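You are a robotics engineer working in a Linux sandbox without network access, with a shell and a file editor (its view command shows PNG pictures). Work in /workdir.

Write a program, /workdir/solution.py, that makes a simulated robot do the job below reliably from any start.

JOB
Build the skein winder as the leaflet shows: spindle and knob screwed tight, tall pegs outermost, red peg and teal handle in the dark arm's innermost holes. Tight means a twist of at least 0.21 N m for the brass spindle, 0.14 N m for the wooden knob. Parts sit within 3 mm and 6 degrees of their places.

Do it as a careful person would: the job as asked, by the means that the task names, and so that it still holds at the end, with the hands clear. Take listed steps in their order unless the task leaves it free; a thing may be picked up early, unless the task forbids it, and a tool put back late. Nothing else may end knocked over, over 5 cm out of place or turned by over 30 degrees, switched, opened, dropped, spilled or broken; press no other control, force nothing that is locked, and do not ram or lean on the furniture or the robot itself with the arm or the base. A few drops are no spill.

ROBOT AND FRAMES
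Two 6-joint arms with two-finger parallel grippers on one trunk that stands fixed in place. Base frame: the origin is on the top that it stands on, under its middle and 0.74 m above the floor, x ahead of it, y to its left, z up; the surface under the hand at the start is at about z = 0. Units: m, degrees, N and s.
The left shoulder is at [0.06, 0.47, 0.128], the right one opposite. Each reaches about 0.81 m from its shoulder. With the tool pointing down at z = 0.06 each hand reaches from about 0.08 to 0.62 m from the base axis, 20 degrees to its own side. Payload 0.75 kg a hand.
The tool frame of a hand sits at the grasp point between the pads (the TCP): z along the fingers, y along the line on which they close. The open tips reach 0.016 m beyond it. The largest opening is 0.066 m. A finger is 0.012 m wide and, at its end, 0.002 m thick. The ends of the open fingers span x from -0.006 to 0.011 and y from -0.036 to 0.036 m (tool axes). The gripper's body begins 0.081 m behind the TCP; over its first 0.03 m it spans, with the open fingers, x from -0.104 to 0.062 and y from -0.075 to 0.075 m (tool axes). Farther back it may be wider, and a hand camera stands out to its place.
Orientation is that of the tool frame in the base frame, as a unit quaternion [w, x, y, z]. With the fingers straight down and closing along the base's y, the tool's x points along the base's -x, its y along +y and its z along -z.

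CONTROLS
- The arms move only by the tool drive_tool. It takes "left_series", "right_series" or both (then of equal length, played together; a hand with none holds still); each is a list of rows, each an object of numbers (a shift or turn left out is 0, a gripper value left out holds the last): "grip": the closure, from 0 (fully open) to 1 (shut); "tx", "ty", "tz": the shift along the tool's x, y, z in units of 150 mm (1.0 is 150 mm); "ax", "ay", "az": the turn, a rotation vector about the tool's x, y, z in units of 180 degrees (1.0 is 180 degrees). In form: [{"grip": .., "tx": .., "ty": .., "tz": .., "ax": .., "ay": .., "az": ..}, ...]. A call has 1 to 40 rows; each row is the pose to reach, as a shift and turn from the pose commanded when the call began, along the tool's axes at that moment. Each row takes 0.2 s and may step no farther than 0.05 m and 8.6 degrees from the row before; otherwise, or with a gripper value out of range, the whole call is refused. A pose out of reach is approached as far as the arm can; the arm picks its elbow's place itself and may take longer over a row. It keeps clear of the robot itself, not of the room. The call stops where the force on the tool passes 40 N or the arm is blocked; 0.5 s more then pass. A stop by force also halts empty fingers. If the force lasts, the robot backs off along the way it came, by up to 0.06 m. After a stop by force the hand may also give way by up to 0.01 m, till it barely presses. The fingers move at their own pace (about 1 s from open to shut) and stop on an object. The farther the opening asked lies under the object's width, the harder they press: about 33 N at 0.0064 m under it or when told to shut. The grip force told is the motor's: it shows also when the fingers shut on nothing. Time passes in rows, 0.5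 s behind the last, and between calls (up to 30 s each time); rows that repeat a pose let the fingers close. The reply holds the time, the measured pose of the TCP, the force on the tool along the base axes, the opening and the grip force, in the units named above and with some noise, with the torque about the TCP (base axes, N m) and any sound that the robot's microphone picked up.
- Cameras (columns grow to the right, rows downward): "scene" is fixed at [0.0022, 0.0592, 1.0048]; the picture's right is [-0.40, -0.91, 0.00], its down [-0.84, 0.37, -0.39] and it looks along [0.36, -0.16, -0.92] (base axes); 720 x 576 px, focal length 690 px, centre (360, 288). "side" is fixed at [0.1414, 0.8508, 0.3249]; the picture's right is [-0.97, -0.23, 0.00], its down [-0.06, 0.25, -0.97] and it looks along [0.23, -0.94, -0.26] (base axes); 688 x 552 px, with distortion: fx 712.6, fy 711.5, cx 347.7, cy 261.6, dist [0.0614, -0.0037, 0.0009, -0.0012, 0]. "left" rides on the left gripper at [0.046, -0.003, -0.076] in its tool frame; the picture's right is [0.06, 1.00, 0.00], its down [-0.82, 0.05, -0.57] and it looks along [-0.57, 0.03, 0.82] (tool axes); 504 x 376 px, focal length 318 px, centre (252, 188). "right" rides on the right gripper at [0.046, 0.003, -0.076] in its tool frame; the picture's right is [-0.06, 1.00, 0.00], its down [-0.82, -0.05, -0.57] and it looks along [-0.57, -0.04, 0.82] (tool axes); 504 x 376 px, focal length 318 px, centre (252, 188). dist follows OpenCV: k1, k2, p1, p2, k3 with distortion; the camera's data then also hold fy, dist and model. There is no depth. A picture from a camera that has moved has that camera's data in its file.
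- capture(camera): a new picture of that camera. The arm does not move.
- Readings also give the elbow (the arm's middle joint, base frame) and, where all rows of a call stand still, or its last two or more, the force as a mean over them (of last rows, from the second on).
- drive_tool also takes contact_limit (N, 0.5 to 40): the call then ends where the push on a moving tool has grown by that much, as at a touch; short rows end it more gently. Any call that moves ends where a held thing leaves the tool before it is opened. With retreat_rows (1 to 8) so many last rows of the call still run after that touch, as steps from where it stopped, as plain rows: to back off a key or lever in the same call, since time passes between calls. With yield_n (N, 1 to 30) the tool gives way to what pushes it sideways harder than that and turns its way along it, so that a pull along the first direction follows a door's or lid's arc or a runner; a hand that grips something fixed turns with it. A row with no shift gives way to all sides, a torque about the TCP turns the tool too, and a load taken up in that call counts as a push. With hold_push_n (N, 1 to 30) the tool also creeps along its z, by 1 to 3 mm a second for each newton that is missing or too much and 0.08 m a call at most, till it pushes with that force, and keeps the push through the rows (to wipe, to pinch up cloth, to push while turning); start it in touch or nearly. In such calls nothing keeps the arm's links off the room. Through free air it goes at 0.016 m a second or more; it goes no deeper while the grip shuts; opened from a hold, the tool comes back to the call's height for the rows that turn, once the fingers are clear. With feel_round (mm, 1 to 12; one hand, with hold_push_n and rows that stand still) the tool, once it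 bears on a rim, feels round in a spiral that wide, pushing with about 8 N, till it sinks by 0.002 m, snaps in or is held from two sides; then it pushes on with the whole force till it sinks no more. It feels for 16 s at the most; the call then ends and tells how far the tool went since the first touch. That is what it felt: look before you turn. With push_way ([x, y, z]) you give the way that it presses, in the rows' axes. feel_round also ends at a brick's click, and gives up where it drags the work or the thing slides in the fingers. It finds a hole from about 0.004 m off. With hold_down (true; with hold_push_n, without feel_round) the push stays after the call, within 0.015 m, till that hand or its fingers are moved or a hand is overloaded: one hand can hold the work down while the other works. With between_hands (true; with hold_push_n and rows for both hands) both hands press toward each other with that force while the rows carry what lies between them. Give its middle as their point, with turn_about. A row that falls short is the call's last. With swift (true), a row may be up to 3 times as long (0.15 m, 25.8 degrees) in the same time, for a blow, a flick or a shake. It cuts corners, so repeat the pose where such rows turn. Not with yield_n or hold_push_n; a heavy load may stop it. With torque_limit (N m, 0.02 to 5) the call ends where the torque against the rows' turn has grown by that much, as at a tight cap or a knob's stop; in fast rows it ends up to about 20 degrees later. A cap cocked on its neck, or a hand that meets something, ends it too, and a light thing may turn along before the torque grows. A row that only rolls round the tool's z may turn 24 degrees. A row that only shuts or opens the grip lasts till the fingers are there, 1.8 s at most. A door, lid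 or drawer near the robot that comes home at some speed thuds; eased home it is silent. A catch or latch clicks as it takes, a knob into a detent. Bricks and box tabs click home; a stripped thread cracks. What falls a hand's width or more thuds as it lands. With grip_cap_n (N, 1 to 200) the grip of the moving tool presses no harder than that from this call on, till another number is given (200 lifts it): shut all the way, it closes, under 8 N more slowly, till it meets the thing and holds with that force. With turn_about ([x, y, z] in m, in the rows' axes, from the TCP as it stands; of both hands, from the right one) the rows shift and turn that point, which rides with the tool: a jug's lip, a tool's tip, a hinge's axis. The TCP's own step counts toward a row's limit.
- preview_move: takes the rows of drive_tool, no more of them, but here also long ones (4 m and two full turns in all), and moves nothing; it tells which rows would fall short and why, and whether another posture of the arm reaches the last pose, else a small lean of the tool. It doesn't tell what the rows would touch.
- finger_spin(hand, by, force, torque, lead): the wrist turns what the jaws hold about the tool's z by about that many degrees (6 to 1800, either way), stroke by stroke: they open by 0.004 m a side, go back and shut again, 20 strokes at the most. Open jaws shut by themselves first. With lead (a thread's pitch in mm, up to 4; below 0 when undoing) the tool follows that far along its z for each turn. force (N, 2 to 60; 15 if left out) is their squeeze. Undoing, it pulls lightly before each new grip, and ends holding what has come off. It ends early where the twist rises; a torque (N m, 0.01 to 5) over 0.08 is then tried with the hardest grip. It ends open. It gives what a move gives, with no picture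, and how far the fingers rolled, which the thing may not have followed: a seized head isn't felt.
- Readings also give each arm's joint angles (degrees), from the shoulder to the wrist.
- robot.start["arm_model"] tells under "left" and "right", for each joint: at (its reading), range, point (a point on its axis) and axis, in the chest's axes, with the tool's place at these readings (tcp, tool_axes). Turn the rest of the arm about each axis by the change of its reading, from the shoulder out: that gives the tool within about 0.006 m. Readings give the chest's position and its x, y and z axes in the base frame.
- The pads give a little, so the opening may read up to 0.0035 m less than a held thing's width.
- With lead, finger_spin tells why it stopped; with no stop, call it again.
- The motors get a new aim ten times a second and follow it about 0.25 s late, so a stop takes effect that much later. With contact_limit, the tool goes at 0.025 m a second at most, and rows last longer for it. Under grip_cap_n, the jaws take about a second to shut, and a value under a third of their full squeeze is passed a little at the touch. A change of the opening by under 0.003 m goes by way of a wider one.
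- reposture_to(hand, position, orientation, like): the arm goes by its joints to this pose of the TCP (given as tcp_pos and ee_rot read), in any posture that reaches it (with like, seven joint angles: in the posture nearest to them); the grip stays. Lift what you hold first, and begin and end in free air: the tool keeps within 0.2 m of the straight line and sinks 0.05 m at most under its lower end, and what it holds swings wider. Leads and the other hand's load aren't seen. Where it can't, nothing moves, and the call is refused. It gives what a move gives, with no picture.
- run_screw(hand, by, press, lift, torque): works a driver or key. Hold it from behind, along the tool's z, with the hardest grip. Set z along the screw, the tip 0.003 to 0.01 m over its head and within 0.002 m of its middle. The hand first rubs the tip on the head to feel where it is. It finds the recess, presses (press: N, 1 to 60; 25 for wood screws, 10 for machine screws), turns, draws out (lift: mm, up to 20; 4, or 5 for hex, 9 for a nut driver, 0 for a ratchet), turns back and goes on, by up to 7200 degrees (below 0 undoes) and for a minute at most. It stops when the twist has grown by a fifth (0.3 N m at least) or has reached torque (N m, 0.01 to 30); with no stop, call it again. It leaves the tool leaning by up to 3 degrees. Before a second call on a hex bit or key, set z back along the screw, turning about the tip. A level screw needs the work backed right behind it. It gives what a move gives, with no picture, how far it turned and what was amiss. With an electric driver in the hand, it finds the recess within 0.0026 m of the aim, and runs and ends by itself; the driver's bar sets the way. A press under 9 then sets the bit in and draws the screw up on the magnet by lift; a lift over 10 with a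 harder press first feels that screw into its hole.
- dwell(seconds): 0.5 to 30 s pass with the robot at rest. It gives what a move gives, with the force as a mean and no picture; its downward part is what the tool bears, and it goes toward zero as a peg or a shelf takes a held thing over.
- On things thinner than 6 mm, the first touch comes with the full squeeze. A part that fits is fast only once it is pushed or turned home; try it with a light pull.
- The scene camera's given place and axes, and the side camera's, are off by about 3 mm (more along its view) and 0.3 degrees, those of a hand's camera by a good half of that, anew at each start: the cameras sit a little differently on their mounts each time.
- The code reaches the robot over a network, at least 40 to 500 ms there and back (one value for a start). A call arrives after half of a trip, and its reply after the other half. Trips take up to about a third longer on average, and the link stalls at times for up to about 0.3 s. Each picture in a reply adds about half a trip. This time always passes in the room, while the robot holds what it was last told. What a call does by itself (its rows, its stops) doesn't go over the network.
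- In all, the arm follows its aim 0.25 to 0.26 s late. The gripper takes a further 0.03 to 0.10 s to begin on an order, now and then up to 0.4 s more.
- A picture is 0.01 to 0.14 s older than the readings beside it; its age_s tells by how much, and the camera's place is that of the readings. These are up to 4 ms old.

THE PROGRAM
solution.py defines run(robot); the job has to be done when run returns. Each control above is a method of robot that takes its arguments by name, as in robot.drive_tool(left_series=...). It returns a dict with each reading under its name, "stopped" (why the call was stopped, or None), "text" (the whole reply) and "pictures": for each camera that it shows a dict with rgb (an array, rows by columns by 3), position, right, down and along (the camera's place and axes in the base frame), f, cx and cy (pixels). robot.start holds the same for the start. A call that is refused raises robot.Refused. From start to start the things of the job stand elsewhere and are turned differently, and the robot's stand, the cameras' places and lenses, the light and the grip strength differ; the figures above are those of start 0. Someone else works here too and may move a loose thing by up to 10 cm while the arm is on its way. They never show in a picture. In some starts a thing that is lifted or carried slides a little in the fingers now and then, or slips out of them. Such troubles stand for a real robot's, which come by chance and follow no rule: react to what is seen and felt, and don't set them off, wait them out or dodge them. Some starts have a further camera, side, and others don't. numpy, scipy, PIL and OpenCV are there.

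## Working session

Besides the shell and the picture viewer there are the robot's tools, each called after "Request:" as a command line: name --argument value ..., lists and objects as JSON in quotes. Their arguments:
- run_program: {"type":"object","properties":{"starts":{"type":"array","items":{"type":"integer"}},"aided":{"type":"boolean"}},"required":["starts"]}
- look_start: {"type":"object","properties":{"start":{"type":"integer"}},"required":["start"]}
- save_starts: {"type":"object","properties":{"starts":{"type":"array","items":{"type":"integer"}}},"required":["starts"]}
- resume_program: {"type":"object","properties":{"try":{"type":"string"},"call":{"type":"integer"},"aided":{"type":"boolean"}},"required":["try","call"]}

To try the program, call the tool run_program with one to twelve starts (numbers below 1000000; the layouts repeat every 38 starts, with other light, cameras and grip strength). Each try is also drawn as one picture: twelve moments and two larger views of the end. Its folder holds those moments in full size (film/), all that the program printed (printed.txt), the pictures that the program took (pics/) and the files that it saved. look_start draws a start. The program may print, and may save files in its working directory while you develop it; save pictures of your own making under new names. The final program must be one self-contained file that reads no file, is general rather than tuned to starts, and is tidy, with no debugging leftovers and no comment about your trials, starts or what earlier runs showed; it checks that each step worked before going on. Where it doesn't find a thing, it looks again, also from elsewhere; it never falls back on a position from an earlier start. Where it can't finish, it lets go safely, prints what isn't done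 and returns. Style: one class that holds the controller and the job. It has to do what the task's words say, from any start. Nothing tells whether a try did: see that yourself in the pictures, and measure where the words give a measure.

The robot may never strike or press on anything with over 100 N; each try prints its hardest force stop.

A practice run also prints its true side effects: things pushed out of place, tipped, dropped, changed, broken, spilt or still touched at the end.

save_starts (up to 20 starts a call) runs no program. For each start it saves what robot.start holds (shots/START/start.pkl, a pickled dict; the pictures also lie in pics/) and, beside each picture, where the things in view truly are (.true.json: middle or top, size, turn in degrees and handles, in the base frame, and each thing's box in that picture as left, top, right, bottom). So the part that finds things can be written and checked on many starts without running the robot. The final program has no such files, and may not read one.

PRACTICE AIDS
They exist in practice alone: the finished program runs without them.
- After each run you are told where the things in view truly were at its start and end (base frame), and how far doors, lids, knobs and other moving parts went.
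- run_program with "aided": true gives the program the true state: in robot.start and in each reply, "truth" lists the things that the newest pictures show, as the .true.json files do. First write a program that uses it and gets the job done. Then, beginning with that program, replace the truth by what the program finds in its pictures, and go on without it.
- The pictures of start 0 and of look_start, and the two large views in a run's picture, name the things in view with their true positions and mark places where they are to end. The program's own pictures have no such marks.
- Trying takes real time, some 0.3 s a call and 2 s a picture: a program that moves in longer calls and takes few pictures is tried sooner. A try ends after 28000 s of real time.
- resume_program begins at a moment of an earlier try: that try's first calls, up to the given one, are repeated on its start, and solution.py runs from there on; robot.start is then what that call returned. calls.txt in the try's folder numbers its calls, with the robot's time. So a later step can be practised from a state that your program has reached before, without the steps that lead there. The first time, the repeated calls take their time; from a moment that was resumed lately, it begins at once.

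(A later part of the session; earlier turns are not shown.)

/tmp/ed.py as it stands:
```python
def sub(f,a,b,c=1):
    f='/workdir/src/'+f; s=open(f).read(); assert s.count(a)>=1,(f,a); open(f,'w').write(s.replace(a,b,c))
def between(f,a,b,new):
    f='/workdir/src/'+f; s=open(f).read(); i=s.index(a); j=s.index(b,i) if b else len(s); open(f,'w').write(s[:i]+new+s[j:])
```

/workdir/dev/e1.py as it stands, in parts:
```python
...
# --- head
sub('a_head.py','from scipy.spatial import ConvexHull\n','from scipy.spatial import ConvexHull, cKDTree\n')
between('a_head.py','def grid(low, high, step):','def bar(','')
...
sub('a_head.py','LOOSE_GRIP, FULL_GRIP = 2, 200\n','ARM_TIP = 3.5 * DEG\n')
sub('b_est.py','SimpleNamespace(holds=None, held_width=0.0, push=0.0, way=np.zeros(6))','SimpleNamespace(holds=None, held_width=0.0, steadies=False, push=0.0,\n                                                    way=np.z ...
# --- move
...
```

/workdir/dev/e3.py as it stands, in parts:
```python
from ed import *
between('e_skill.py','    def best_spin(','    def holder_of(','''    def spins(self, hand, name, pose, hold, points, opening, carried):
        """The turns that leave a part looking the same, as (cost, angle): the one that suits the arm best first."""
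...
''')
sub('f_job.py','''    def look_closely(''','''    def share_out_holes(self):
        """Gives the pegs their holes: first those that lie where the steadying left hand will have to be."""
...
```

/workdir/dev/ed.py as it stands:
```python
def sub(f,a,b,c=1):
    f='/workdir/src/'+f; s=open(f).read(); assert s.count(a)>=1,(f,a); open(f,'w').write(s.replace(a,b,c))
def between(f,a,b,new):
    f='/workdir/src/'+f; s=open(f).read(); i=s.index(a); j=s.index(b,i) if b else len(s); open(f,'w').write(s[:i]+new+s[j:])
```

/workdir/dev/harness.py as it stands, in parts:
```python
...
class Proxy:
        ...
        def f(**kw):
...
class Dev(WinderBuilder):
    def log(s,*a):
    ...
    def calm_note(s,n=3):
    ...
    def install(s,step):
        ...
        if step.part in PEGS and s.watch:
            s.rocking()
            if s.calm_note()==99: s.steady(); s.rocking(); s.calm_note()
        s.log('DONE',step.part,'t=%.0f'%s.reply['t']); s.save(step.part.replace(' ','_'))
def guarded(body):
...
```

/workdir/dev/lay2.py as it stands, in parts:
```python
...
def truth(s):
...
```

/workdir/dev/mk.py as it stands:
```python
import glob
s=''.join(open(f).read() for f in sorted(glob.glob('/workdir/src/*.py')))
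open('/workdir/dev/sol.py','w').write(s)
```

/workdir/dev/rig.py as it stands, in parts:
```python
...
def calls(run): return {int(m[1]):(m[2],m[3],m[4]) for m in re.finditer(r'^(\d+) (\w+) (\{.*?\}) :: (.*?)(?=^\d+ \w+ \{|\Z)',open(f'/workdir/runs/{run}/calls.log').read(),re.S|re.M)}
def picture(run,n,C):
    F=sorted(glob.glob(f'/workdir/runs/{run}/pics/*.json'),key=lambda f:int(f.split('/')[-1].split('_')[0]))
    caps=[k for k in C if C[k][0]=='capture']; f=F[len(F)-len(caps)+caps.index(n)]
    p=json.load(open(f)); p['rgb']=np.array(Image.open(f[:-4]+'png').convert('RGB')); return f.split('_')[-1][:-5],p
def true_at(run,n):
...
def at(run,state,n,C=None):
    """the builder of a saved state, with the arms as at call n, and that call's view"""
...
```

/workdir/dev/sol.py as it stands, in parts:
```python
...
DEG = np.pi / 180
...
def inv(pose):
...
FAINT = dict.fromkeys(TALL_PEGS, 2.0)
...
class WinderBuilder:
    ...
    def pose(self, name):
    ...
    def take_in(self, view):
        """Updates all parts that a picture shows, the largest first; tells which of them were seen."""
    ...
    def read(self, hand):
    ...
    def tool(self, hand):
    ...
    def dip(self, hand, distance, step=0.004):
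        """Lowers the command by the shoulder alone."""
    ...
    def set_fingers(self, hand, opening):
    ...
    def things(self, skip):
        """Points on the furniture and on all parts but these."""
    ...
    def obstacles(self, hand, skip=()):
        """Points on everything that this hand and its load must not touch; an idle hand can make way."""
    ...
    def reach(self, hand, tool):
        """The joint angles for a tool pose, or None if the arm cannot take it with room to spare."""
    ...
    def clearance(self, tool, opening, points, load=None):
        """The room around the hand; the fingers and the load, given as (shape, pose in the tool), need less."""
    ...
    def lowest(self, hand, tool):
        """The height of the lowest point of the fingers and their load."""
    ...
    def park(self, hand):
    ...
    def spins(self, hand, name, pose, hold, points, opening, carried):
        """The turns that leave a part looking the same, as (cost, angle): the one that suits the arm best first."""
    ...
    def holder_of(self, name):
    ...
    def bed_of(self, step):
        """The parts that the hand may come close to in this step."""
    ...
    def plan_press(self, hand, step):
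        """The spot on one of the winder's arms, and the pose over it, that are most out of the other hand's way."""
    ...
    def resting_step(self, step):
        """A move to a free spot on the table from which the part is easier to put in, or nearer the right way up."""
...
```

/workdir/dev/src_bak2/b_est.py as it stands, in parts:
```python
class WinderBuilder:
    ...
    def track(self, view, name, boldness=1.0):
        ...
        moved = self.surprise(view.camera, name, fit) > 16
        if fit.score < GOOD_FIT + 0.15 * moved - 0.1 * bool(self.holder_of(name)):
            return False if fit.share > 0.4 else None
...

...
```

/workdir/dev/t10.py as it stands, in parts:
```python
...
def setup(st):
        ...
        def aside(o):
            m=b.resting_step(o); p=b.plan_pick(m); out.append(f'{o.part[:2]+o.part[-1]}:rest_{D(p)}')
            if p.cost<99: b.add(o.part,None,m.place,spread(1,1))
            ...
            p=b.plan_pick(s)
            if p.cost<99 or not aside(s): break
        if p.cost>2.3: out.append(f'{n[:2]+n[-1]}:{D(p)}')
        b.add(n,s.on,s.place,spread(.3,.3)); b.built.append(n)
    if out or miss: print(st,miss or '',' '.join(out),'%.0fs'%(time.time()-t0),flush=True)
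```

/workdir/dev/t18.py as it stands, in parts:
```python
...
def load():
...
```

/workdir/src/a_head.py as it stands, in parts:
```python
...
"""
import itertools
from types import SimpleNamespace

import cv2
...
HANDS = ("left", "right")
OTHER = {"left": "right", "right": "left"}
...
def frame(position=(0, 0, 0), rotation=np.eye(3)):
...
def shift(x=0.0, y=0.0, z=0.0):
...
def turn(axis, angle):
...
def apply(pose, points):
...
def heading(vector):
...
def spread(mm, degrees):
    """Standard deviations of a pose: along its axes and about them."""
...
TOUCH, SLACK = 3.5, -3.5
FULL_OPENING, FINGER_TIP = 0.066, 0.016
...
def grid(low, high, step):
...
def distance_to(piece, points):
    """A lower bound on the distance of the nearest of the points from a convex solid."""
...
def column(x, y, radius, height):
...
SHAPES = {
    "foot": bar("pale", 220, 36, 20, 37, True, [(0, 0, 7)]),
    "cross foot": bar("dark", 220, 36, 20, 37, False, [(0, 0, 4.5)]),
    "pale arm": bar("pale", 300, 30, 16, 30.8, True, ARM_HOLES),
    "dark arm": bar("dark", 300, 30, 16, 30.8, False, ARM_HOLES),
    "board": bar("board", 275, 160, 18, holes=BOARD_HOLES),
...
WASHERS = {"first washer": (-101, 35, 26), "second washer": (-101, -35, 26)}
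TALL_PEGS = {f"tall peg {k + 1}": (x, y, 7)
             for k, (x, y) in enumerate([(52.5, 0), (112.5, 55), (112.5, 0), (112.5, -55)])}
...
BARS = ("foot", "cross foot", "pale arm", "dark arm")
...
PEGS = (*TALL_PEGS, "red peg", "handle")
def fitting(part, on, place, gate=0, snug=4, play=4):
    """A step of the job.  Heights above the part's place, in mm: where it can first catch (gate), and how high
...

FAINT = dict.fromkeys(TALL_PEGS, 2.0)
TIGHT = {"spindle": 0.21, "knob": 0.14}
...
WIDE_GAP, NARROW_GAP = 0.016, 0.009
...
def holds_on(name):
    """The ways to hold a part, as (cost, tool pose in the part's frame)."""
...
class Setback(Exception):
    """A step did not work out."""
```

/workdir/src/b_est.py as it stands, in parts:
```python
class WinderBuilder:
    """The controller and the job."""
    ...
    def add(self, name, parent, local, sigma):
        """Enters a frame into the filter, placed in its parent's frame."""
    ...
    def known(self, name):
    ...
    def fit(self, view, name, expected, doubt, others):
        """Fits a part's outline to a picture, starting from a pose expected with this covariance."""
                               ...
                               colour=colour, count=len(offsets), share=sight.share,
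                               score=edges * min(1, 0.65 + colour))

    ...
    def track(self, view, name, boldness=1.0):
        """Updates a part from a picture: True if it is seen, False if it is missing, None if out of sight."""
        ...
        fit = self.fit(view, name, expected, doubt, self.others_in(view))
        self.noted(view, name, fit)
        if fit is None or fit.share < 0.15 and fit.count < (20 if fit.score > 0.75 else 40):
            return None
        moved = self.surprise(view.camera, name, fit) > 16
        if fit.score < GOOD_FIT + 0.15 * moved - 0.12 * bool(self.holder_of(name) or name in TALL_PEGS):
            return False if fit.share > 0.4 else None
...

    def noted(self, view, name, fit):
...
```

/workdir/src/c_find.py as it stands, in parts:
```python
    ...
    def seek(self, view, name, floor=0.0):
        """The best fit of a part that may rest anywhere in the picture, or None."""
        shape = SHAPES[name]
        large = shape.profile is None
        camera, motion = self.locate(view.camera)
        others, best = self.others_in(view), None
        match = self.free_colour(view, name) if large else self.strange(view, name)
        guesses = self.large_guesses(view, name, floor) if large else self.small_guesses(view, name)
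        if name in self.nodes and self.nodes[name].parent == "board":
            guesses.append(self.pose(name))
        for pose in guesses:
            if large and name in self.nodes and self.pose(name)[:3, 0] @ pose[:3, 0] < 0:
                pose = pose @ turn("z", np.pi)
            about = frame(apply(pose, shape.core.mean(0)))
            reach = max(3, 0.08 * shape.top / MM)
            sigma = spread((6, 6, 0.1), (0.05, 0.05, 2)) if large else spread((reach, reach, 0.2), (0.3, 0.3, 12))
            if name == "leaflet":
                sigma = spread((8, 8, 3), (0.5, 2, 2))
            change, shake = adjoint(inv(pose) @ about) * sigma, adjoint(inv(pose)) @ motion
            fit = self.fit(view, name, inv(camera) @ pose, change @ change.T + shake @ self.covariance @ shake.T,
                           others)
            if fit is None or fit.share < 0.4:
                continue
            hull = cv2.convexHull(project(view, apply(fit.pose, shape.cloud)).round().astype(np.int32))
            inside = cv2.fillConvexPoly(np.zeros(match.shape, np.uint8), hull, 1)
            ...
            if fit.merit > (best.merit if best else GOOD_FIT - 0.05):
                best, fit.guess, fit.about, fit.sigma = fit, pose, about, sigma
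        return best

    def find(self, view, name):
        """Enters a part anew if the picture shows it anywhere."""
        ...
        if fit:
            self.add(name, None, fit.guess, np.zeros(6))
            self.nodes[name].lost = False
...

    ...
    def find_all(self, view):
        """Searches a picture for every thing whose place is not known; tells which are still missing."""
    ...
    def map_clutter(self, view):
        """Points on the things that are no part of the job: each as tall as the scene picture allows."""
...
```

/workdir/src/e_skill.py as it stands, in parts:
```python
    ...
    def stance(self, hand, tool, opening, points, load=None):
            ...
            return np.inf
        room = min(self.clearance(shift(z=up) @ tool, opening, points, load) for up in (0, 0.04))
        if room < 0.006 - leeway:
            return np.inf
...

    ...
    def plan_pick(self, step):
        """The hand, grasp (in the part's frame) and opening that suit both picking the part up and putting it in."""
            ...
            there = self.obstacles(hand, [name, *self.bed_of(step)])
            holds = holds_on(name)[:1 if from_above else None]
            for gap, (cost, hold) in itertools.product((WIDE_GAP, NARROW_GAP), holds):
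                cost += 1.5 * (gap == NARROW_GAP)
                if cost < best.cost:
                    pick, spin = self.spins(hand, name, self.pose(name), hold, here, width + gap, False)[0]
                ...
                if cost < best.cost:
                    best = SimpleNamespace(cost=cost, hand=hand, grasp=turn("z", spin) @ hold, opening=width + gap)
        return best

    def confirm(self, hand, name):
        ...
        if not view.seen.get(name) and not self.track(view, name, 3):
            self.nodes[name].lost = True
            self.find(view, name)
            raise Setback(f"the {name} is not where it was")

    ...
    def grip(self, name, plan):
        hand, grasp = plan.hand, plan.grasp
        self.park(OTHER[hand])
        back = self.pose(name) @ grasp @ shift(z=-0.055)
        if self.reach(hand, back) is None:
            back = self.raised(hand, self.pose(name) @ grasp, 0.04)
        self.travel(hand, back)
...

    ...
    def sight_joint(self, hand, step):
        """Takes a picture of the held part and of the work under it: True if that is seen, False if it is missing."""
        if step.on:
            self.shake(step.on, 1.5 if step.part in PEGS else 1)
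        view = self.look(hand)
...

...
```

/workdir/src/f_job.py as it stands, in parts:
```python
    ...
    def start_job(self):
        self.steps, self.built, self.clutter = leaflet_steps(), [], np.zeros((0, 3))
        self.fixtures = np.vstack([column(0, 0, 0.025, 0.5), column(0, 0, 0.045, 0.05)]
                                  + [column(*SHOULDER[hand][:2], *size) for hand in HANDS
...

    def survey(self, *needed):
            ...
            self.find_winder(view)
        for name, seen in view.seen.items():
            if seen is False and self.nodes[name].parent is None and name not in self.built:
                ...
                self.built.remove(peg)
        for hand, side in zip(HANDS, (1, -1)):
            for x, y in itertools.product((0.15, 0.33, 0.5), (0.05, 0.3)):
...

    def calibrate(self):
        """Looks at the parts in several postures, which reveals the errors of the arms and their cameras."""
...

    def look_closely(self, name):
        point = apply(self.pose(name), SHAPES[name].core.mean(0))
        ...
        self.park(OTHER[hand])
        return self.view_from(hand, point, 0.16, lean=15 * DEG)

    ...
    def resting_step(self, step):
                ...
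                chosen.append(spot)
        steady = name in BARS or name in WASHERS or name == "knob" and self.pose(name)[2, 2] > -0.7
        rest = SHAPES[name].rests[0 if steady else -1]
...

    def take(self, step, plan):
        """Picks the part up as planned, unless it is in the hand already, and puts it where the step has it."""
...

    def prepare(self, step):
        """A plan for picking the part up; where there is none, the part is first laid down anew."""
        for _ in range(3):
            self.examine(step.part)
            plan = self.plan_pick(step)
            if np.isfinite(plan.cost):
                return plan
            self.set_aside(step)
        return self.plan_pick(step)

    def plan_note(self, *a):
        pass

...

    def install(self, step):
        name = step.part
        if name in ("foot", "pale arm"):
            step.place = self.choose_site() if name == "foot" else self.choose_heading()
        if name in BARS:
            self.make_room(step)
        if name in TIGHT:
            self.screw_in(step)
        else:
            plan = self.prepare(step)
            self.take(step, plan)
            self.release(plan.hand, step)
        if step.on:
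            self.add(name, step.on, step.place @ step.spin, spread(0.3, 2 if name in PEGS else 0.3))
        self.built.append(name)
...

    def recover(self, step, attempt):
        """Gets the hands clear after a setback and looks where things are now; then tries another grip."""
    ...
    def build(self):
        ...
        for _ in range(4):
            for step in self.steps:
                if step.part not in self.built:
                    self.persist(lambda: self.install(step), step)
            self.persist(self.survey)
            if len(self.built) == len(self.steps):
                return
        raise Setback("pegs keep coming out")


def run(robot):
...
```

```bash
cd /workdir/dev; cat > t20.py <<'EOF'
from rig import *
import sol
if not os.path.exists('t20.pkl'):
    out=[]
    for run in ('035_start1','036_start1','036_start24','036_start10','036_start13','036_start5','036_start7','036_start19'):
        L=open(f'/workdir/runs/{run}/log.txt').read().split('\n'); C=calls(run)
        for k in (1,2,3):
            i=next((i for i,l in enumerate(L) if f'PART tall peg {k}' in l),None)
            if i is None: continue
            for l in [l for l in L[i:i+12] if 'LOOK right' in l][:2]:
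                n=int(l.split()[0]); b,v=at(run,'knob',n,C)
                for j in range(1,k): b.nodes[f'tall peg {j}'].lost=True
                del b.log; out.append((run,k,n,b.__dict__,v))
    pickle.dump(out,open('t20.pkl','wb'))
D=pickle.load(open('t20.pkl','rb'))
for gain in (1,2,2.5,3):
    for k in sol.FAINT: sol.FAINT[k]=gain
    S=[];E=[]
    for run,k,n,d,v in D:
        b=Dev.__new__(Dev); b.__dict__.update(pickle.loads(pickle.dumps(d))); b.log=lambda *a:None
        b.take_in(v); f=v.fits.get(f'tall peg {k}'); S.append(f.score if f else -1)
        E.append(np.hypot(*(inv(b.pose('board'))@b.pose(f'tall peg {k}'))[:2,2])/DEG)
    print(gain,len(S),np.sort(S)[:10],np.median(S),np.percentile(E,[50,90,100]))
EOF
python3 t20.py
```

```text
1 40 [0.45 0.46 0.46 0.47 0.48 0.48 0.5  0.5  0.51 0.52] 0.6354666552073414 [0.15 0.31 0.46]
2 40 [0.58 0.59 0.62 0.62 0.62 0.65 0.65 0.65 0.65 0.65] 0.7106348950700957 [0.13 0.33 0.52]
2.5 40 [0.59 0.6  0.61 0.63 0.64 0.66 0.66 0.67 0.67 0.68] 0.7211390908759239 [0.11 0.33 0.46]
3 40 [0.58 0.6  0.62 0.64 0.66 0.66 0.66 0.68 0.68 0.68] 0.7229775513579442 [0.12 0.33 0.56]
```

```bash
cd /workdir/dev; python3 - <<'EOF'
from ed import *
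sub('a_head.py','dict.fromkeys(TALL_PEGS, 2.0)','dict.fromkeys(TALL_PEGS, 2.5)')
sub('b_est.py','bool(self.holder_of(name) or name in TALL_PEGS)','bool(self.holder_of(name))')
EOF
python3 mk.py; cd ../runs; grep -c STOP 03[4-6]*/log.txt; grep -h STOP 03[4-6]*/log.txt | grep -v -i 'torque\|twist' | cut -c1-150 | head -40; grep -h SETBACK 03[56]*/log.txt | sed -E 's/^[0-9]+ . SETBACK //; s/tall peg [0-9]/tall peg/' | cut -c1-70 | sort | uniq -c | sort -rn
```

```text
034_start1/log.txt:0
034_start19/log.txt:0
034_start2/log.txt:0
034_start5/log.txt:0
034_start7/log.txt:0
035_start1/log.txt:0
035_start19/log.txt:0
035_start2/log.txt:0
035_start5/log.txt:1
035_start7/log.txt:0
036_start1/log.txt:0
036_start10/log.txt:0
036_start13/log.txt:0
036_start19/log.txt:0
036_start22/log.txt:0
036_start24/log.txt:0
036_start5/log.txt:15
036_start7/log.txt:0
1310 STOP stopped in row 6 (left hand): the force on the tool passed its limit at 40 N (the readings are from after the stop); the commanded pose is n
1412 STOP it is out of reach
1413 STOP it is out of reach
1414 STOP it is out of reach
1420 STOP it is out of reach
1421 STOP it is out of reach
1422 STOP it is out of reach
1430 STOP it is out of reach
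1431 STOP it is out of reach
1432 STOP it is out of reach
1438 STOP it is out of reach
1439 STOP it is out of reach
1440 STOP it is out of reach
1446 STOP it is out of reach
1447 STOP it is out of reach
1448 STOP it is out of reach
     22 the tall peg is not where it was 
     11 the tall peg cannot be picked up 
     10 the winder is not where it was 
      9 the handle cannot be picked up 
      5 the right arm was stopped on its way: it is out of reach 
      5 the cross foot does not go in 
      4 the knob is not where it was 
      3 the handle is not where it was 
      2 the winder cannot be seen 
      2 the tall peg does not sit as it should 
      2 the pale arm is not where it was 
      1 the spindle is not in the hand 
      1 the knob is not in the hand 
      1 the knob cannot be picked up 
      1 the dark arm is not where it was 
      1 the cross foot is not where it was 
      1 the cross foot is not in the hand 
```

```bash
cd /workdir/dev; ./sm 036_start19 1040 | cut -c1-900
```

```text
== /workdir/runs/036_start19/
1040 S 1.5 -1.8 z3.3 r-0 -1 -0 P0 | 1041 L -0.2 0.2 z4.3 r2 -1 -0 P0 | 1045 released 0.1 -0.2 z1.6 r0 0 -0 P-8 | 1048 stir 0.016 0.009 5303  | 1050 CALM 1 86 | 1050 DONE tall peg 4 t=1506 | 
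1054 PART red peg r -72 z46 g16 c5.8 REST | 1073 H -7.5 -0.2 z2.2 r0 0 0 P-0 | 1081 S 0.2 -0.3 z-1.6 r0 0 -0 P7 | 1088 released -0.1 -0.2 z-1.5 r0 -0 -0 P-7 | 
1092 PART red peg r -36 z52 g16 c6.0  | 1113 H -4.6 -10.2 z18.4 r0 0 -1 P-1 | 1129 S 1.8 1.8 z4.1 r3 -3 0 P-0 | 1130 L 2.1 3.2 z2.4 r-0 -5 -1 P-0 | 1136 H -2.9 -0.5 z22.4 r-0 -4 0 P-7 | 1165 S 0.5 -0.5 z7.4 r1 -5 0 P-0 | 1166 L -28.7 23.3 z4.9 r1 -1 41 P-0 | 1174 H -0.9 2.4 z21.4 r-1 -1 0 P-7 | 1220 S 1.1 -0.1 z4.6 r-0 -1 0 P2 | 1221 L -12.1 9.0 z10.9 r4 -3 17 P2 | 1227 H -0.8 0.1 z20.8 r-0 -1 0 P-8 | 1251 S -0.5 0.7 z4.1 r0 0 -0 P-1 | 1252 L -0.4 0.9 z3.9 r0 0 -1 P-1 | 1256 released 0.3 -0.5 z0.2 r1 5 -0 P-7 | 1259 stir 0.139 0.010 8709  | 1261 CALM 1 89 | 1261 DONE red peg t=1765 | 
1263 PART handle r 24 z56 g16 c3.9  | 1265 SETBACK the handle is not where it was  | 
1278 PART handle r -84 z51 g16 c4.1 REST | 1297 H -17.0 0.9 z3.0 r0 1 1 P1 | 1308 S -1.8 1.3 z-1.2 r-0 0 0 P6 | 1313 released -0.3 1.7 z-2.1 r0 0 -0 P-7 | 
1316 PART handle r -48 z55 g16 c4.5  | 1338 H -3.3 -2.1 z16.4 r-1 3 0 P0 | 1362 S 0.9 -1.0 z5.2 r-1 3 -0 P0 | 1363 L 4.1 -0.4 z4.2 r-1 -0 -0 P0 | 1369 H -0.3 -0.1 z24.1 r-0 -0 -0 P0 | 1388 S -0.9 -0.7 z1.9 r-1 1 0 P2 | 1389 L 2.4 0.6 z4.9 r-3 -2 4 P2 | 1393 SETBACK the handle is not where it was  | 1400 SETBACK the handle cannot be picked up  | 1407 SETBACK the handle cannot be picked up  | 1414 SETBACK the handle cannot be picked up  | 1422 SETBACK the handle cannot be picked up  | 
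1422 EXC Setback('the handle cannot be picked up') take:1671 < set_aside:1685 < prepare:1706 < install:1740 | 
```

```bash
cd /workdir/dev; ./sm 036_start5 1255 | cut -c1-700; python3 - <<'EOF'
from rig import *
C=calls('036_start5')
for n in (1412,1413): print(C[n][2][:900]); print()
print(true_at('036_start5',1411))
C=calls('035_start5'); print(C[1310][2][:700])
EOF
./sm 035_start5 1275 1330 | cut -c1-400; ./sm 036_start7 1100 | cut -c1-700
```

```text
== /workdir/runs/036_start5/
1257 S 0.7 -1.9 z3.6 r-2 -0 -0 P0 | 1258 L 0.4 -1.1 z3.0 r-2 -0 0 P0 | 1261 released 0.2 0.2 z2.6 r0 -0 -0 P-2 | 1264 stir 0.013 0.008 7837  | 1266 CALM 1 0 | 1266 DONE tall peg 4 t=1948 | 
1268 PART red peg r 36 z48 g16 c5.0  | 1291 H -5.5 -4.7 z21.3 r0 -0 0 P0 | 1316 S -1.1 1.0 z5.2 r-0 1 1 P-1 | 1317 L -0.4 0.6 z5.4 r0 1 0 P-1 | 1321 released 0.5 -0.5 z-0.1 r-1 -1 -0 P-8 | 1324 stir 0.021 0.008 4111  | 1326 CALM 1 0 | 1326 DONE red peg t=2028 | 
1329 PART handle r 0 z57 g16 c0.2  | 1349 H -0.8 -0.5 z21.0 r0 0 -0 P-1 | 1369 S 0.0 0.3 z4.5 r1 1 0 P-1 | 1370 L -0.8 -0.0 z2.6 r2 1 2 P-1 | 1373 released -0.8 -0.1 z2.1 r1 0 -0 P-7 | 1376 stir 0.269 0.009 5734  | 1380 CALM 99 89 | 1386 steadied  | 1391 stir 0.022 0.008 5504  | 1393 CALM 1 89 | 1393 DONE handle t=2132 | 
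1401 PART tall peg 1 r 0 z100 g16 c0.0  | 1405 SETBACK the tall peg 1 is not where it was  | 
1411 PART tall peg 1 r 60 z34 g9 c8.6  | 1412 STOP it is out of reach | 1413 STOP it is out of reach | 1414 STOP it is out of reach | 1414 SETBACK the right arm was stopped on its way: it is out of reach  | 
1419 PART tall peg 1 r 60 z34 g16 c7.1  | 1420 STOP it is out of reach | 1421 STOP it is out of reach | 1422 STOP it is out of reach | 1422 SETBACK the right arm was stopped on its way: it is out of reach  | 
1429 PART tall peg 1 r 60 z34 g16 c7.2  | 1430 STOP it is out of reach | 1431 STOP it is out of reach | 1432 STOP it is out of reach | 1432 SETBACK the right arm was stopped on its way: it is out of reach  | 
1437 PART tall peg 1 r 60 z34 g16 c7.4  | 1438 STOP it is out of reach | 1439 STOP it is out of reach | 1440 STOP it is out of reach | 1440 SETBACK the right arm was stopped on its way: it is out of reach  | 
1445 PART tall peg 1 r 60 z34 g16 c7.1  | 1446 STOP it is out of reach | 1447 STOP it is out of reach | 1448 STOP it is out of reach | 1448 SETBACK the right arm was stopped on its way: it is out of reach  | 
1448 EXC Setback('the right arm was stopped on its way: it is out of reach') travel:1175 < grip:1284 < take:1674 < install:1741 | 
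t: 2207.8
left_tcp_pos: [0.2612, 0.4982, 0.2669]
left_ee_rot: [-0.01, -0.031, 0.999, 0.002]
left_ft_force: [-0.3, -0.8, 0.2]
left_ft_torque: [-0.02, 0.01, 0.02]
left_gripper_width: 0.0658
left_finger_force: 0.2
left_joint angles: [-7.7, -28.2, 0.0, 109.4, -0.4, 100.0, -4.3]
left_elbow: [-0.028, 0.4608, 0.4205]
right_tcp_pos: [0.1384, -0.0953, 0.0667]
right_ee_rot: [0.019, 0.925, -0.3, 0.233]
right_ft_force: [0.0, -7.7, 0.2]
right_ft_torque: [0.17, 0.11, 0.07]
right_gripper_width: 0.0658
right_finger_force: 0.1
right_joint angles: [90.8, 18.2, 0.0, 101.9, -25.9, 73.3, -42.8]
right_elbow: [0.0582, -0.3228, 0.3928]
right hand out of reach, approached as far as the arm can: row 19 (row 19: the arm would meet the robot's body; short by 0.007 m and 10.0 degrees)
right joints allow a turn about the tool's z of: [210.0, 0.0]
chest position: [0.0001, -0.0001, 0.1281]
chest axes: [[1.0, 0.0, 0.0],

t: 2209.0
left_tcp_pos: [0.2612, 0.4982, 0.2669]
left_ee_rot: [-0.01, -0.031, 0.999, 0.002]
left_ft_force: [-0.3, -0.7, 0.4]
left_ft_torque: [-0.01, -0.02, 0.0]
left_gripper_width: 0.0658
left_finger_force: 0.1
left_joint angles: [-7.7, -28.2, 0.0, 109.4, -0.4, 100.0, -4.3]
left_elbow: [-0.028, 0.4608, 0.4205]
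right_tcp_pos: [0.1385, -0.095, 0.0668]
right_ee_rot: [0.019, 0.925, -0.3, 0.233]
right_ft_force: [-0.1, -7.5, -0.4]
right_ft_torque: [0.18, 0.1, 0.05]
right_gripper_width: 0.0658
right_finger_force: 0.1
right_joint angles: [90.8, 18.2, 0.0, 101.8, -25.9, 73.3, -42.9]
right_elbow: [0.0597, -0.3209, 0.3938]
right hand out of reach, approached as far as the arm can: row 2 (row 2: the arm would meet the robot's body; short by 0.003 m and 4.0 degrees)
right joints allow a turn about the tool's z of: [210.0, 0.0]
chest position: [0.0001, -0.0001, 0.1281]
chest axes: [[1.0, 0.0, 0.0], [0

{'winder foot': [(320, -22, 10, -141.0, 0)], 'cross foot': [(320, -23, 10, 129.0, 0)], 'nylon washer': [(320, -22, 43, -57.0, 0), (320, -23, 62, -79.0, 0)], 'pale arm': [(320, -22, 53, -169.0, 0)], 'dark arm': [(320, -23, 53, 100.0, 0)], 'tall peg': [(453, 3, 99, 171.0, 0), (295, 110, 100, -61.0, 0), (344, -156, 99, -143.0, 0), (142, -107, 8, -117.0, 89)], 'red peg': [(310, 32, 74, 160.0, 0)], 'teal handle': [(330, -77, 83, 159.0, 0)], 'brass spindle': [(320, -22, 38, 78.0, 0)], 'wooden knob': [(320, -22, 75, 24.0, 0)], 'roof frame': [(298, 477, 25, -90.0, 0)], 'yellow bird': [(388, 503, 40, -90.0, 0)], 'yellow finial': [(388, 435, 28, 90.0, 0)], 'peg board': [(335, -256, 13, -89.0, 0)], 'skein winder leaflet': [(639, 10, 133, -92.0, 0)], 'slotted arch': [(443, 477, 35, -90.0, 0)], 'parts board': [(380, 477, 11, -90.0, 0)], 'glue bottle': [(693, -373, 88, -78.0, 0)], 'enamel mug': [(668, -503, 40, -130.0, 0)]}
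t: 2129.7
left_tcp_pos: [0.3632, 0.1847, 0.0533]
left_ee_rot: [0.144, -0.026, 0.989, -0.007]
left_ft_force: [-1.6, 4.4, 8.8]
left_ft_torque: [-0.44, 0.29, -0.16]
left_gripper_width: 0.0165
left_finger_force: 28.0
left_joint angles: [49.1, 12.7, 0.0, 110.1, -16.7, 47.1, 62.4]
left_elbow: [0.139, 0.3753, 0.4092]
right_tcp_pos: [0.2575, -0.4449, 0.2717]
right_ee_rot: [0.002, 0.007, 0.999, -0.032]
right_ft_force: [-0.4, -0.1, 0.5]
right_ft_torque: [0.02, 0.02, 0.02]
right_gripper_width: 0.0655
right_finger_force: 0.0
right_joint angles: [11.0, -29.4, 0.0, 109.3, -3.7, 100.5, 11.1]
right_elbow: [-0.035, -0.4851, 0.4185]
left joints allow a turn about the tool's z of: [230.0, -110.0]
chest positio
== /workdir/runs/035_start5/
1283 SETBACK the tall peg 2 cannot be picked up  | 
1290 PART tall peg 2 l -72 z97 g16 c5.4 REST | 1310 STOP  6 (left hand): the force on the tool passed its limit at 40 N (the readings are from after the stop) | 1311 H -35.6 -7.0 z-8.7 r-0 1 1 P7 | 1318 S -40.7 4.4 z-2.3 r-0 2 2 P11 | 1325 released -0.4 6.3 z-15.3 r-3 -0 0 P-9 | 
1328 PART tall peg 2 l -48 z101 g16 c3.7  | 
== /workdir/runs/036_start7/
1118 H 0.0 0.2 z22.9 r0 -0 0 P-0 | 1140 S -0.6 -2.1 z3.6 r-2 0 -0 P1 | 1141 L 1.3 -2.3 z6.7 r-5 -0 1 P1 | 1144 SETBACK the handle is not where it was  | 1155 SETBACK the handle cannot be picked up  | 1162 SETBACK the handle cannot be picked up  | 1170 SETBACK the handle cannot be picked up  | 1177 SETBACK the handle cannot be picked up  | 1184 SETBACK the handle cannot be picked up  | 
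1184 EXC Setback('the handle cannot be picked up') take:1671 < set_aside:1685 < prepare:1706 < install:1740 | 
```

```bash
cd /workdir/runs; grep -h LOOK 03[56]*/log.txt | grep -v scene | grep -o -E ' (fir|ser)[!?]?:[0-9.]+/[0-9]+/c[0-9]+' | sed -E 's/:[0-9.]+\/[0-9]+//' | sort | uniq -c | sort -k2 | awk '{printf "%s:%s ", $2,$1}'; echo; python3 - <<'EOF'
import sys; sys.path.insert(0,'/workdir/dev')
import os; os.chdir('/workdir/dev')
from lay2 import truth
for st in range(0,38,3):
    print(st,[(t['name'][:5],round(t['foot_top_z'][0]*1000),t['tilt']) for t in truth(st) if t['name'] in('red peg','teal handle','brass spindle')])
EOF
```

```text
fir/c10:161 fir/c8:1 fir/c9:4 fir?/c0:1 fir?/c10:1 fir?/c4:3 ser!/c0:2 ser/c0:4 ser/c10:207 ser/c4:61 ser/c5:1 ser/c8:1 ser/c9:6 ser?/c0:7 ser?/c10:5 ser?/c4:94 
0 [('red p', 0, 0), ('teal ', 0, 0), ('brass', 0, 0)]
3 [('red p', 0, 0), ('teal ', -8, 82), ('brass', 0, 0)]
6 [('red p', 0, 0), ('teal ', 0, 0), ('brass', 0, 0)]
9 [('red p', 0, 0), ('teal ', 0, 0), ('brass', -6, 90)]
12 [('red p', 0, 0), ('teal ', 0, 0), ('brass', 0, 0)]
15 [('red p', 0, 0), ('teal ', 0, 0), ('brass', 0, 0)]
18 [('red p', 0, 0), ('teal ', 0, 0), ('brass', 0, 0)]
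21 [('red p', 0, 0), ('teal ', 0, 0), ('brass', 0, 0)]
24 [('red p', 0, 0), ('teal ', 0, 0), ('brass', 0, 0)]
27 [('red p', 0, 0), ('teal ', 0, 0), ('brass', 0, 0)]
30 [('red p', 0, 0), ('teal ', 0, 0), ('brass', 0, 0)]
33 [('red p', 0, 0), ('teal ', 0, 0), ('brass', 0, 0)]
36 [('red p', 0, 0), ('teal ', 0, 0), ('brass', 0, 0)]
```

```bash
cd /workdir/dev; cat > e4.py <<'EOF'
from ed import *
sub('a_head.py','import itertools\n','import itertools\nfrom collections import Counter\n')
sub('b_est.py','score=edges * min(1, 0.65 + colour))','score=edges * min(1, 0.2 + 2 * colour if name in WASHERS else 0.65 + colour))')
# --- finding
sub('c_find.py','''        if name in self.nodes and self.nodes[name].parent == "board":
            guesses.append(self.pose(name))
        for pose in guesses:
''','''        stocked = name in self.nodes and self.nodes[name].parent == "board"
        for count, pose in enumerate([self.pose(name)] + guesses if stocked else guesses):
''')
sub('c_find.py','''            self.noted(view, name, fit)
            if fit.merit >''','''            fit.merit *= 0.85 ** sum(np.linalg.norm((about - spot)[:2, 3]) < 0.015 for spot in self.mirages[name])
            self.noted(view, name, fit)
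            if fit.merit >''')
sub('c_find.py','''                best, fit.guess, fit.about, fit.sigma = fit, pose, about, sigma
''','''                best, fit.guess, fit.about, fit.sigma = fit, pose, about, sigma
                fit.parent = "board" if stocked and count == 0 else None
''')
sub('c_find.py','self.add(name, None, fit.guess, np.zeros(6))','self.add(name, fit.parent, inv(self.pose(fit.parent)) @ fit.guess, np.zeros(6))')
# --- picking
sub('e_skill.py','''        room = min(self.clearance(shift(z=up) @ tool, opening, points, load) for up in (0, 0.04))
''','''        poses = [tool, shift(z=0.04) @ tool] + [tool @ shift(z=-0.028)] * bool(tool[2, 2] > -0.9)
        room = min(self.clearance(pose, opening, points, load) for pose in poses)
''')
sub('e_skill.py','''            holds = holds_on(name)[:1 if from_above else None]
            for gap, (cost, hold) in itertools.product((WIDE_GAP, NARROW_GAP), holds):
                cost += 1.5 * (gap == NARROW_GAP)
''','''            holds = enumerate(holds_on(name)[:1 if from_above else None])
            for gap, (kind, (cost, hold)) in itertools.product((WIDE_GAP, NARROW_GAP), holds):
                cost += 1.5 * (gap == NARROW_GAP) + max(self.tries[name, hand, kind] - 1, 0)
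''')
sub('e_skill.py','''                    best = SimpleNamespace(cost=cost, hand=hand, grasp=turn("z", spin) @ hold, opening=width + gap)
''','''                    best = SimpleNamespace(cost=cost, hand=hand, kind=kind, grasp=turn("z", spin) @ hold,
                                           opening=width + gap)
''')
sub('e_skill.py','''            self.nodes[name].lost = True
            self.find(view, name)
''','''            self.nodes[name].lost = True
            self.mirages[name].append(frame(apply(self.pose(name), SHAPES[name].core.mean(0))))
''')
sub('e_skill.py','''        self.park(OTHER[hand])
        back = self.pose(name) @ grasp @ shift(z=-0.055)
        if self.reach(hand, back) is None:
''','''        self.tries[name, hand, plan.kind] += 1
        self.park(OTHER[hand])
        back = self.pose(name) @ grasp @ shift(z=-0.055)
        if self.reach(hand, back) is None or self.clearance(back, FULL_OPENING, self.obstacles(hand)) < 0.012:
''')
# --- job
sub('f_job.py','''        self.fixtures = ''','''        self.tries, self.mirages = Counter(), {name: [] for name in SHAPES}
        self.fixtures = ''')
between('f_job.py','        for name, seen in view.seen.items():','        for hand, side in zip(HANDS, (1, -1)):','''        for step in self.steps:
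            if step.on in self.built and step.place is not None:
                self.inspect(step, view.seen.get(step.part))
        for name, seen in view.seen.items():
            if seen is False and self.nodes[name].parent is None and name not in self.built:
                self.find(view, name)
        self.find_all(view)
        self.map_clutter(view)
''')
sub('f_job.py','''    def calibrate(self):''','''    def inspect(self, step, seen):
        """Takes a close look at a part of which it is not sure whether it is in its place on the winder."""
        name, node = step.part, self.nodes[step.part]
        sure = seen or name not in PEGS if name in self.built else node.parent != step.on and not node.lost
        if sure or np.linalg.norm((self.pose(name) - self.pose(step.on) @ step.place)[:3, 3]) > 0.03:
            return
        lost, node.lost = node.lost, False
        if lost:
            self.add(name, step.on, shift(z=0.002) @ step.place @ step.spin, spread((0.5, 0.5, 3), (2, 2, 0.5)))
        view = self.look_closely(name, self.random.uniform(-90, 90) * DEG, 30 * DEG)
        seen = view and (view.seen.get(name) or self.track(view, name, 2))
        node.lost = lost if seen is None else not seen
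        if node.lost and name in self.built:
            self.built.remove(name)

    def calibrate(self):''')
sub('f_job.py','def look_closely(self, name):','def look_closely(self, name, swivel=0.0, lean=15 * DEG):')
sub('f_job.py','point, 0.16, lean=15 * DEG)','point, 0.16, swivel, lean)')
between('f_job.py','        steady = name in BARS or','    def take(','''        shape = SHAPES[name]

        def effort(move):
            apart = distance_to(shape.box, apply(inv(move.place), points * [1, 1, 0] + [0, 0, 0.01]))
            cost = self.plan_pick(move).cost + 100 * max(0.03 - apart, 0) if apart > 0.005 else np.inf
            kept = node.parent, node.local
            if np.isfinite(cost):
                node.parent, node.local = None, move.place
                upright = move.place[2, 2] > 0.9
                cost += min(self.plan_pick(step if upright else fitting(name, None, shift(*move.place[:2, 3]))).cost, 30)
                node.parent, node.local = kept
            return cost

        for rest in shape.rests[:1] + shape.rests[1:][-1:]:
            yaws = np.arange(0, 360, 45 if name in BARS or rest[2, 2] < 0.9 else 360) * DEG
            moves = [fitting(name, None, shift(*spot) @ turn("z", yaw) @ rest) for spot in chosen for yaw in yaws]
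            efforts = [effort(move) for move in moves]
            if np.isfinite(min(efforts)):
                return moves[np.argmin(efforts)]
        raise Setback(f"the {name} cannot be moved")

''')
between('f_job.py','    def prepare(','    def plan_note','''    def prepare(self, step):
        """A plan for picking the part up.  A peg that lies is first stood up, a part out of reach set down anew."""
        name = step.part
        for _ in range(3):
            self.examine(name)
            plan = self.plan_pick(step)
            if np.isfinite(plan.cost) and not (name in PEGS and self.pose(name)[2, 2] < 0.7):
                return plan
            self.set_aside(step)
        return self.plan_pick(step)

''')
between('f_job.py','    def install(','        if step.on:\n            self.add(name, step.on, step.place @ step.spin, spread(0.3, 2','''    def install(self, step):
        name = step.part
        there = step.on and self.nodes[name].parent == step.on
        if name in ("foot", "pale arm") and not there:
            step.place = self.choose_site() if name == "foot" else self.choose_heading()
        if name in BARS:
            self.make_room(step)
        if name in TIGHT:
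            self.screw_in(step)
        elif not (there and self.sits(step, step.play)):
            plan = self.prepare(step)
            self.take(step, plan)
            self.release(plan.hand, step)
''')
between('f_job.py','    def recover(',None,'''    def back_off(self):
        """Gets both hands clear of the work, wherever they were stopped."""
        for hand, arm in self.arms.items():
            if not arm.steadies:
                if not arm.holds and arm.opening < 0.04:
                    self.set_fingers(hand, arm.opening + 0.02)
                if self.lowest(hand, self.tool(hand)) < 0.12:
                    self.lift(hand, 0.04)
        self.stop_steadying()

    def put_down(self, but=None):
        for step in self.steps:
            if step is not but and self.known(step.part) and self.holder_of(step.part):
                self.set_aside(step)

    def persist(self, action, step=None):
        """Does something.  After a setback it looks where things are now and tries again, soon with another grip."""
        for attempt in range(8):
            try:
                if attempt:
                    self.back_off()
                if attempt and step:
                    self.survey(step.part)
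                    self.put_down(but=step if attempt % 2 else None)
                return action()
            except (Setback, self.robot.Refused) as setback:
                self.step_note(f"SETBACK {setback}", "left", None)
                trouble = setback
        raise trouble

    def build(self):
        self.persist(lambda: self.survey(*SHAPES.keys() - {"leaflet"}))
        self.persist(self.calibrate)
        for _ in range(5):
            while step := next((step for step in self.steps if step.part not in self.built), None):
                self.persist(lambda: self.install(step), step)
            self.persist(self.survey)
            if len(self.built) == len(self.steps):
                return
        raise Setback("pegs keep coming out")

    def lower_loads(self):
        """The last resort for a part that cannot be set aside: it is let down where it is."""
        for hand, arm in self.arms.items():
            for _ in range(80):
                if not arm.holds or arm.push > TOUCH:
                    break
                self.dip(hand, 0.004)
            if arm.holds:
                self.let_go(hand, fitting(arm.holds, None, None))

    def run(self):
        try:
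            self.build()
        except (Setback, self.robot.Refused) as trouble:
            missing = [step.part for step in self.steps if step.part not in self.built]
            print(f"Gave up, as {trouble}. Not in place: {', '.join(missing) or 'nothing, but unchecked'}.")
            for action in (self.back_off, self.put_down, self.lower_loads, self.back_off,
                           lambda: self.park("left"), lambda: self.park("right")):
                with contextlib.suppress(Setback, self.robot.Refused):
                    action()
        else:
            print("The skein winder is built.")


def run(robot):
    WinderBuilder(robot).run()
''')
sub('a_head.py','import itertools\n','import contextlib\nimport itertools\n')
EOF
python3 e4.py; python3 mk.py; python3 - <<'EOF'
s=open('/workdir/dev/harness.py').read()
s=s.replace('''            s.rocking()
            if s.calm_note()==99: s.steady(); s.rocking(); s.calm_note()
''','''            s.calm_note(1)
''')
open('/workdir/dev/harness.py','w').write(s)
EOF
(python3 t10.py 3 19 2 7 > o1.txt 2>&1 &  python3 t10.py 5 9 37 34 > o2.txt 2>&1; wait); cat o1.txt o2.txt
```

```text
3  hae:rest_r-48n/4.0 crt:rest_l30/3.7 dam:rest_l0/0.8 dam:r30/3.7 ta4:r-48/3.2 46s
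19  spe:r-36/4.3 ta4:r-48/2.9 reg:rest_r-84/5.2 reg:r-60/6.0 23s
2  pam:l-15/2.9 knb:rest_r-132/9.2 knb:rest_l-36/4.8 ta1:r36/3.1 49s
7  spe:rest_r-72/4.0 spe:l60/4.5 hae:r24/2.5 23s
5  dam:l0/3.1 knb:rest_r24/5.0 knb:rest_l0/0.1 knb:rest_l0/-0.0 knb:NONE reg:r36/5.4 34s
9  spe:r60/5.4 ta3:r24/2.3 14s
37  knb:rest_r-132/8.8 knb:rest_l-36/6.0 ta1:r-48/3.2 56s
34  spe:rest_r-96/4.8 spe:r-48/5.4 knb:rest_r48/6.4 46s
```

```bash
cd /workdir/dev; cat > t21.py <<'EOF'
from t10 import *
b=setup(5); b.steps[0].place=b.choose_site()
for s in b.steps[:7]:
    if s.part=='pale arm': s.place=b.choose_heading()
    b.add(s.part,s.on,s.place,spread(.3,.3)); b.built.append(s.part)
s=b.steps[7]
for n in ('foot','pale arm','knob','red peg','handle'): print(n,b.pose(n)[:3,3]*1000,heading(b.pose(n)[:3,0])/DEG)
hold=holds_on('knob')[0][1]; print(hold)
for h in HANDS:
    print(h,b.spins(h,'knob',b.pose(s.on)@s.place,hold,b.obstacles(h,['knob',*b.bed_of(s)]),.039,True)[:3])
m=b.resting_step(s); print(m.place[:3,3]); b.add('knob',None,m.place,spread(1,1))
for h in HANDS:
    print(h,b.spins(h,'knob',b.pose('knob'),hold,b.obstacles(h,['knob']),.046,False)[:3])
print(b.plan_pick(s).cost)
EOF
python3 t21.py
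```

```text
foot [310.   -43.45   0.  ] 40.0
pale arm [310.   -43.45  45.  ] 119.99999999999999
knob [ 465. -156.    0.] 0.0
red peg [ 652. -271.    0.] 0.0
handle [ 420. -383.    0.] 0.0
[[-1.    0.    0.   -0.  ]
 [ 0.    1.    0.    0.  ]
 [-0.    0.   -1.    0.02]
 [ 0.    0.    0.    1.  ]]
left [(np.float64(inf), np.float64(0.0)), (np.float64(inf), np.float64(0.2617993877991494)), (np.float64(inf), np.float64(0.5235987755982988))]
right [(np.float64(0.02018311410416809), np.float64(4.974188368183839)), (np.float64(0.045266732845619405), np.float64(5.235987755982989)), (np.float64(0.08563296105395536), np.float64(4.71238898038469))]
[0.14 0.12 0.  ]
left [(np.float64(0.07472190179591409), np.float64(5.235987755982989)), (np.float64(0.08335368749918765), np.float64(4.974188368183839)), (np.float64(0.14017174874570137), np.float64(5.497787143782138))]
right [(np.float64(inf), np.float64(0.0)), (np.float64(inf), np.float64(0.2617993877991494)), (np.float64(inf), np.float64(0.5235987755982988))]
inf
```

```bash
cd /workdir/dev; cat > e5.py <<'EOF'
from ed import *
between('f_job.py','    def choose_heading(','    def share_out_holes','''    def choose_heading(self):
        """The pose of the pale arm on the spindle: with all holes in easy reach, if that leaves enough room."""
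        spindle = self.pose("spindle")
        yaw = min(np.arange(35, 215, 10) * DEG, key=lambda yaw: self.arm_crowding(spindle[None, :2, 3], yaw)[0]
                  + 0.002 * abs(np.sin(2 * yaw - 250 * DEG)) + 0.001 * abs(np.sin(yaw - 125 * DEG)))
        return shift(z=0.041) @ turn("z", yaw - heading(spindle[:3, 0]))

''')
between('f_job.py','    def resting_step(','    def take(','''    def free_spots(self, points):
        """Spots on the table, well apart from each other: the roomiest within reach of both arms first."""
        spots, chosen = grid((0.14, -0.36), (0.44, 0.36), 0.02), []
        room = cKDTree(points[:, :2]).query(spots)[0]
        for spot in spots[np.argsort(0.15 * np.abs(spots[:, 1]) - room)]:
            if len(chosen) < 16 and all(np.linalg.norm(spot - other) > 0.07 for other in chosen):
                chosen.append(spot)
        return chosen

    def resting_step(self, step):
        """A move to a free spot on the table from which the part is easier to put in, or nearer the right way up."""
        name, node, shape = step.part, self.nodes[step.part], SHAPES[step.part]
        points = self.things([name])
        if name != "foot":
            site = (self.pose("foot") if self.built else self.steps[0].place)[:2, 3]
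            points = np.vstack([points, *(column(*site, radius, 0.01) for radius in (0.03, 0.06, 0.09, 0.12))])

        def effort(move):
            apart = distance_to(shape.box, apply(inv(move.place), points * [1, 1, 0] + [0, 0, 0.01]))
            cost = self.plan_pick(move).cost + 100 * max(0.03 - apart, 0) if apart > 0.005 else np.inf
            kept = node.parent, node.local
            if np.isfinite(cost):
                node.parent, node.local = None, move.place
                onward = step if move.place[2, 2] > 0.9 else fitting(name, None, shift(*move.place[:2, 3]))
                cost += min(self.plan_pick(onward).cost, 40)
                node.parent, node.local = kept
            return cost

        for rest in shape.rests[:1] + shape.rests[1:][-1:]:
            options = []
            for count, spot in enumerate(self.free_spots(points)):
                if count < 5 or min(cost for cost, _ in options) > 20:
                    for yaw in np.arange(0, 360, 45 if name in BARS or rest[2, 2] < 0.9 else 360) * DEG:
                        move = fitting(name, None, shift(*spot) @ turn("z", yaw) @ rest)
                        options.append((effort(move), move))
            cost, move = min(options, key=lambda option: option[0])
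            if np.isfinite(cost):
                return move
        raise Setback(f"the {name} cannot be moved")

''')
EOF
python3 e5.py; python3 mk.py; python3 - <<'EOF'
s=open('t10.py').read()
s=s.replace("            m=b.resting_step(o); p=b.plan_pick(m);","            try: m=b.resting_step(o)\n            except Setback: out.append(o.part+':STUCK'); return False\n            p=b.plan_pick(m);").replace("rest_{D(p)}","{\"up\" if m.place[2,2]>.9 else \"lay\"}_{D(p)}")
s=s.replace("if p.cost<99 or not aside(s): break","if p.cost<99 and not (n in PEGS and b.pose(n)[2,2]<.7) or not aside(s): break")
s=s.replace("        b.add(n,s.on,s.place,spread(.3,.3)); b.built.append(n)","""        if n in PEGS[1:] and p.cost<99:
            b.add(n,p.hand+' tool',inv(p.grasp),spread(1,1)); q=b.plan_press(OTHER[p.hand],s)
            if not q or q[4]<.05: out.append(f'{n[:2]+n[-1]}:press'+(f'{q[4]*1000:.0f}' if q else 'NONE'))
        b.add(n,s.on,s.place,spread(.3,.3)); b.built.append(n)
        if n=='knob': b.add('pale arm','spindle',b.steps[4].place@turn('z',-20*DEG),spread(.3,.3)); b.share_out_holes()""")
open('t10.py','w').write(s)
EOF
(python3 t10.py $(seq 0 2 37) > o1.txt 2>&1 &  python3 t10.py $(seq 1 2 37) > o2.txt 2>&1; wait); cat o1.txt o2.txt | sort -n
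```

```text
Still running in the background as job /tmp/bash_jobs.1000/ca971376cf0e (pid 8468).
```

```bash
cd /workdir/dev; cat o1.txt o2.txt | sort -n
```

```text
0  crt:up_l0/0.8 reg:press44 20s
2  pam:l0/2.9 knb:lay_r-132/9.8 knb:up_l-36/4.7 ta1:r36/3.2 85s
3  hae:up_r-48n/4.0 crt:up_l30/3.7 dam:up_l0/0.8 dam:r30/3.8 ta3:r-48/3.2 139s
4  hae:r24/3.5 30s
5  dam:l0/3.0 knb:up_r-24/5.9 reg:r36/5.3 74s
6  hae:r-36/4.2 24s
7  spe:lay_r-72/4.0 spe:l60/4.5 hae:r24/2.6 31s
8  hae:r-36/5.3 23s
9  spe:r60/5.4 24s
10  ta2:r12/2.3 hae:r24/4.5 23s
11  reg:r24/2.7 14s
13  hae:r24/4.2 24s
14  knb:up_r-36/7.0 reg:press36 handle:STUCK hae:NONE 827s
15  knb:up_r36/5.6 34s
16  crt:l0/2.6 ta1:r-48/3.0 reg:r36/6.6 hae:r12/2.7 28s
17  ta2:r24/2.6 ta2:press35 reg:press39 hae:r24/5.3 23s
19  spe:r-36/4.3 ta1:r24/2.4 ta2:r-48/2.9 reg:lay_r-72/5.2 reg:up_r-48/4.9 hae:r24/4.7 36s
21  knb:up_l36/3.9 21s
25  fot:up_l-15/2.5 dam:l-30/2.9 ta2:r0/2.4 hae:r24/3.9 21s
27 ['leaflet'] ta1:r24/2.8 hae:r36/5.4 34s
29  dam:l-15/2.9 22s
33  spe:r24/3.1 ta2:r12/2.5 reg:press46 17s
37  knb:lay_r-132/8.6 knb:up_l-36/6.0 ta2:r36/3.2 hae:l24/5.0 81s
```

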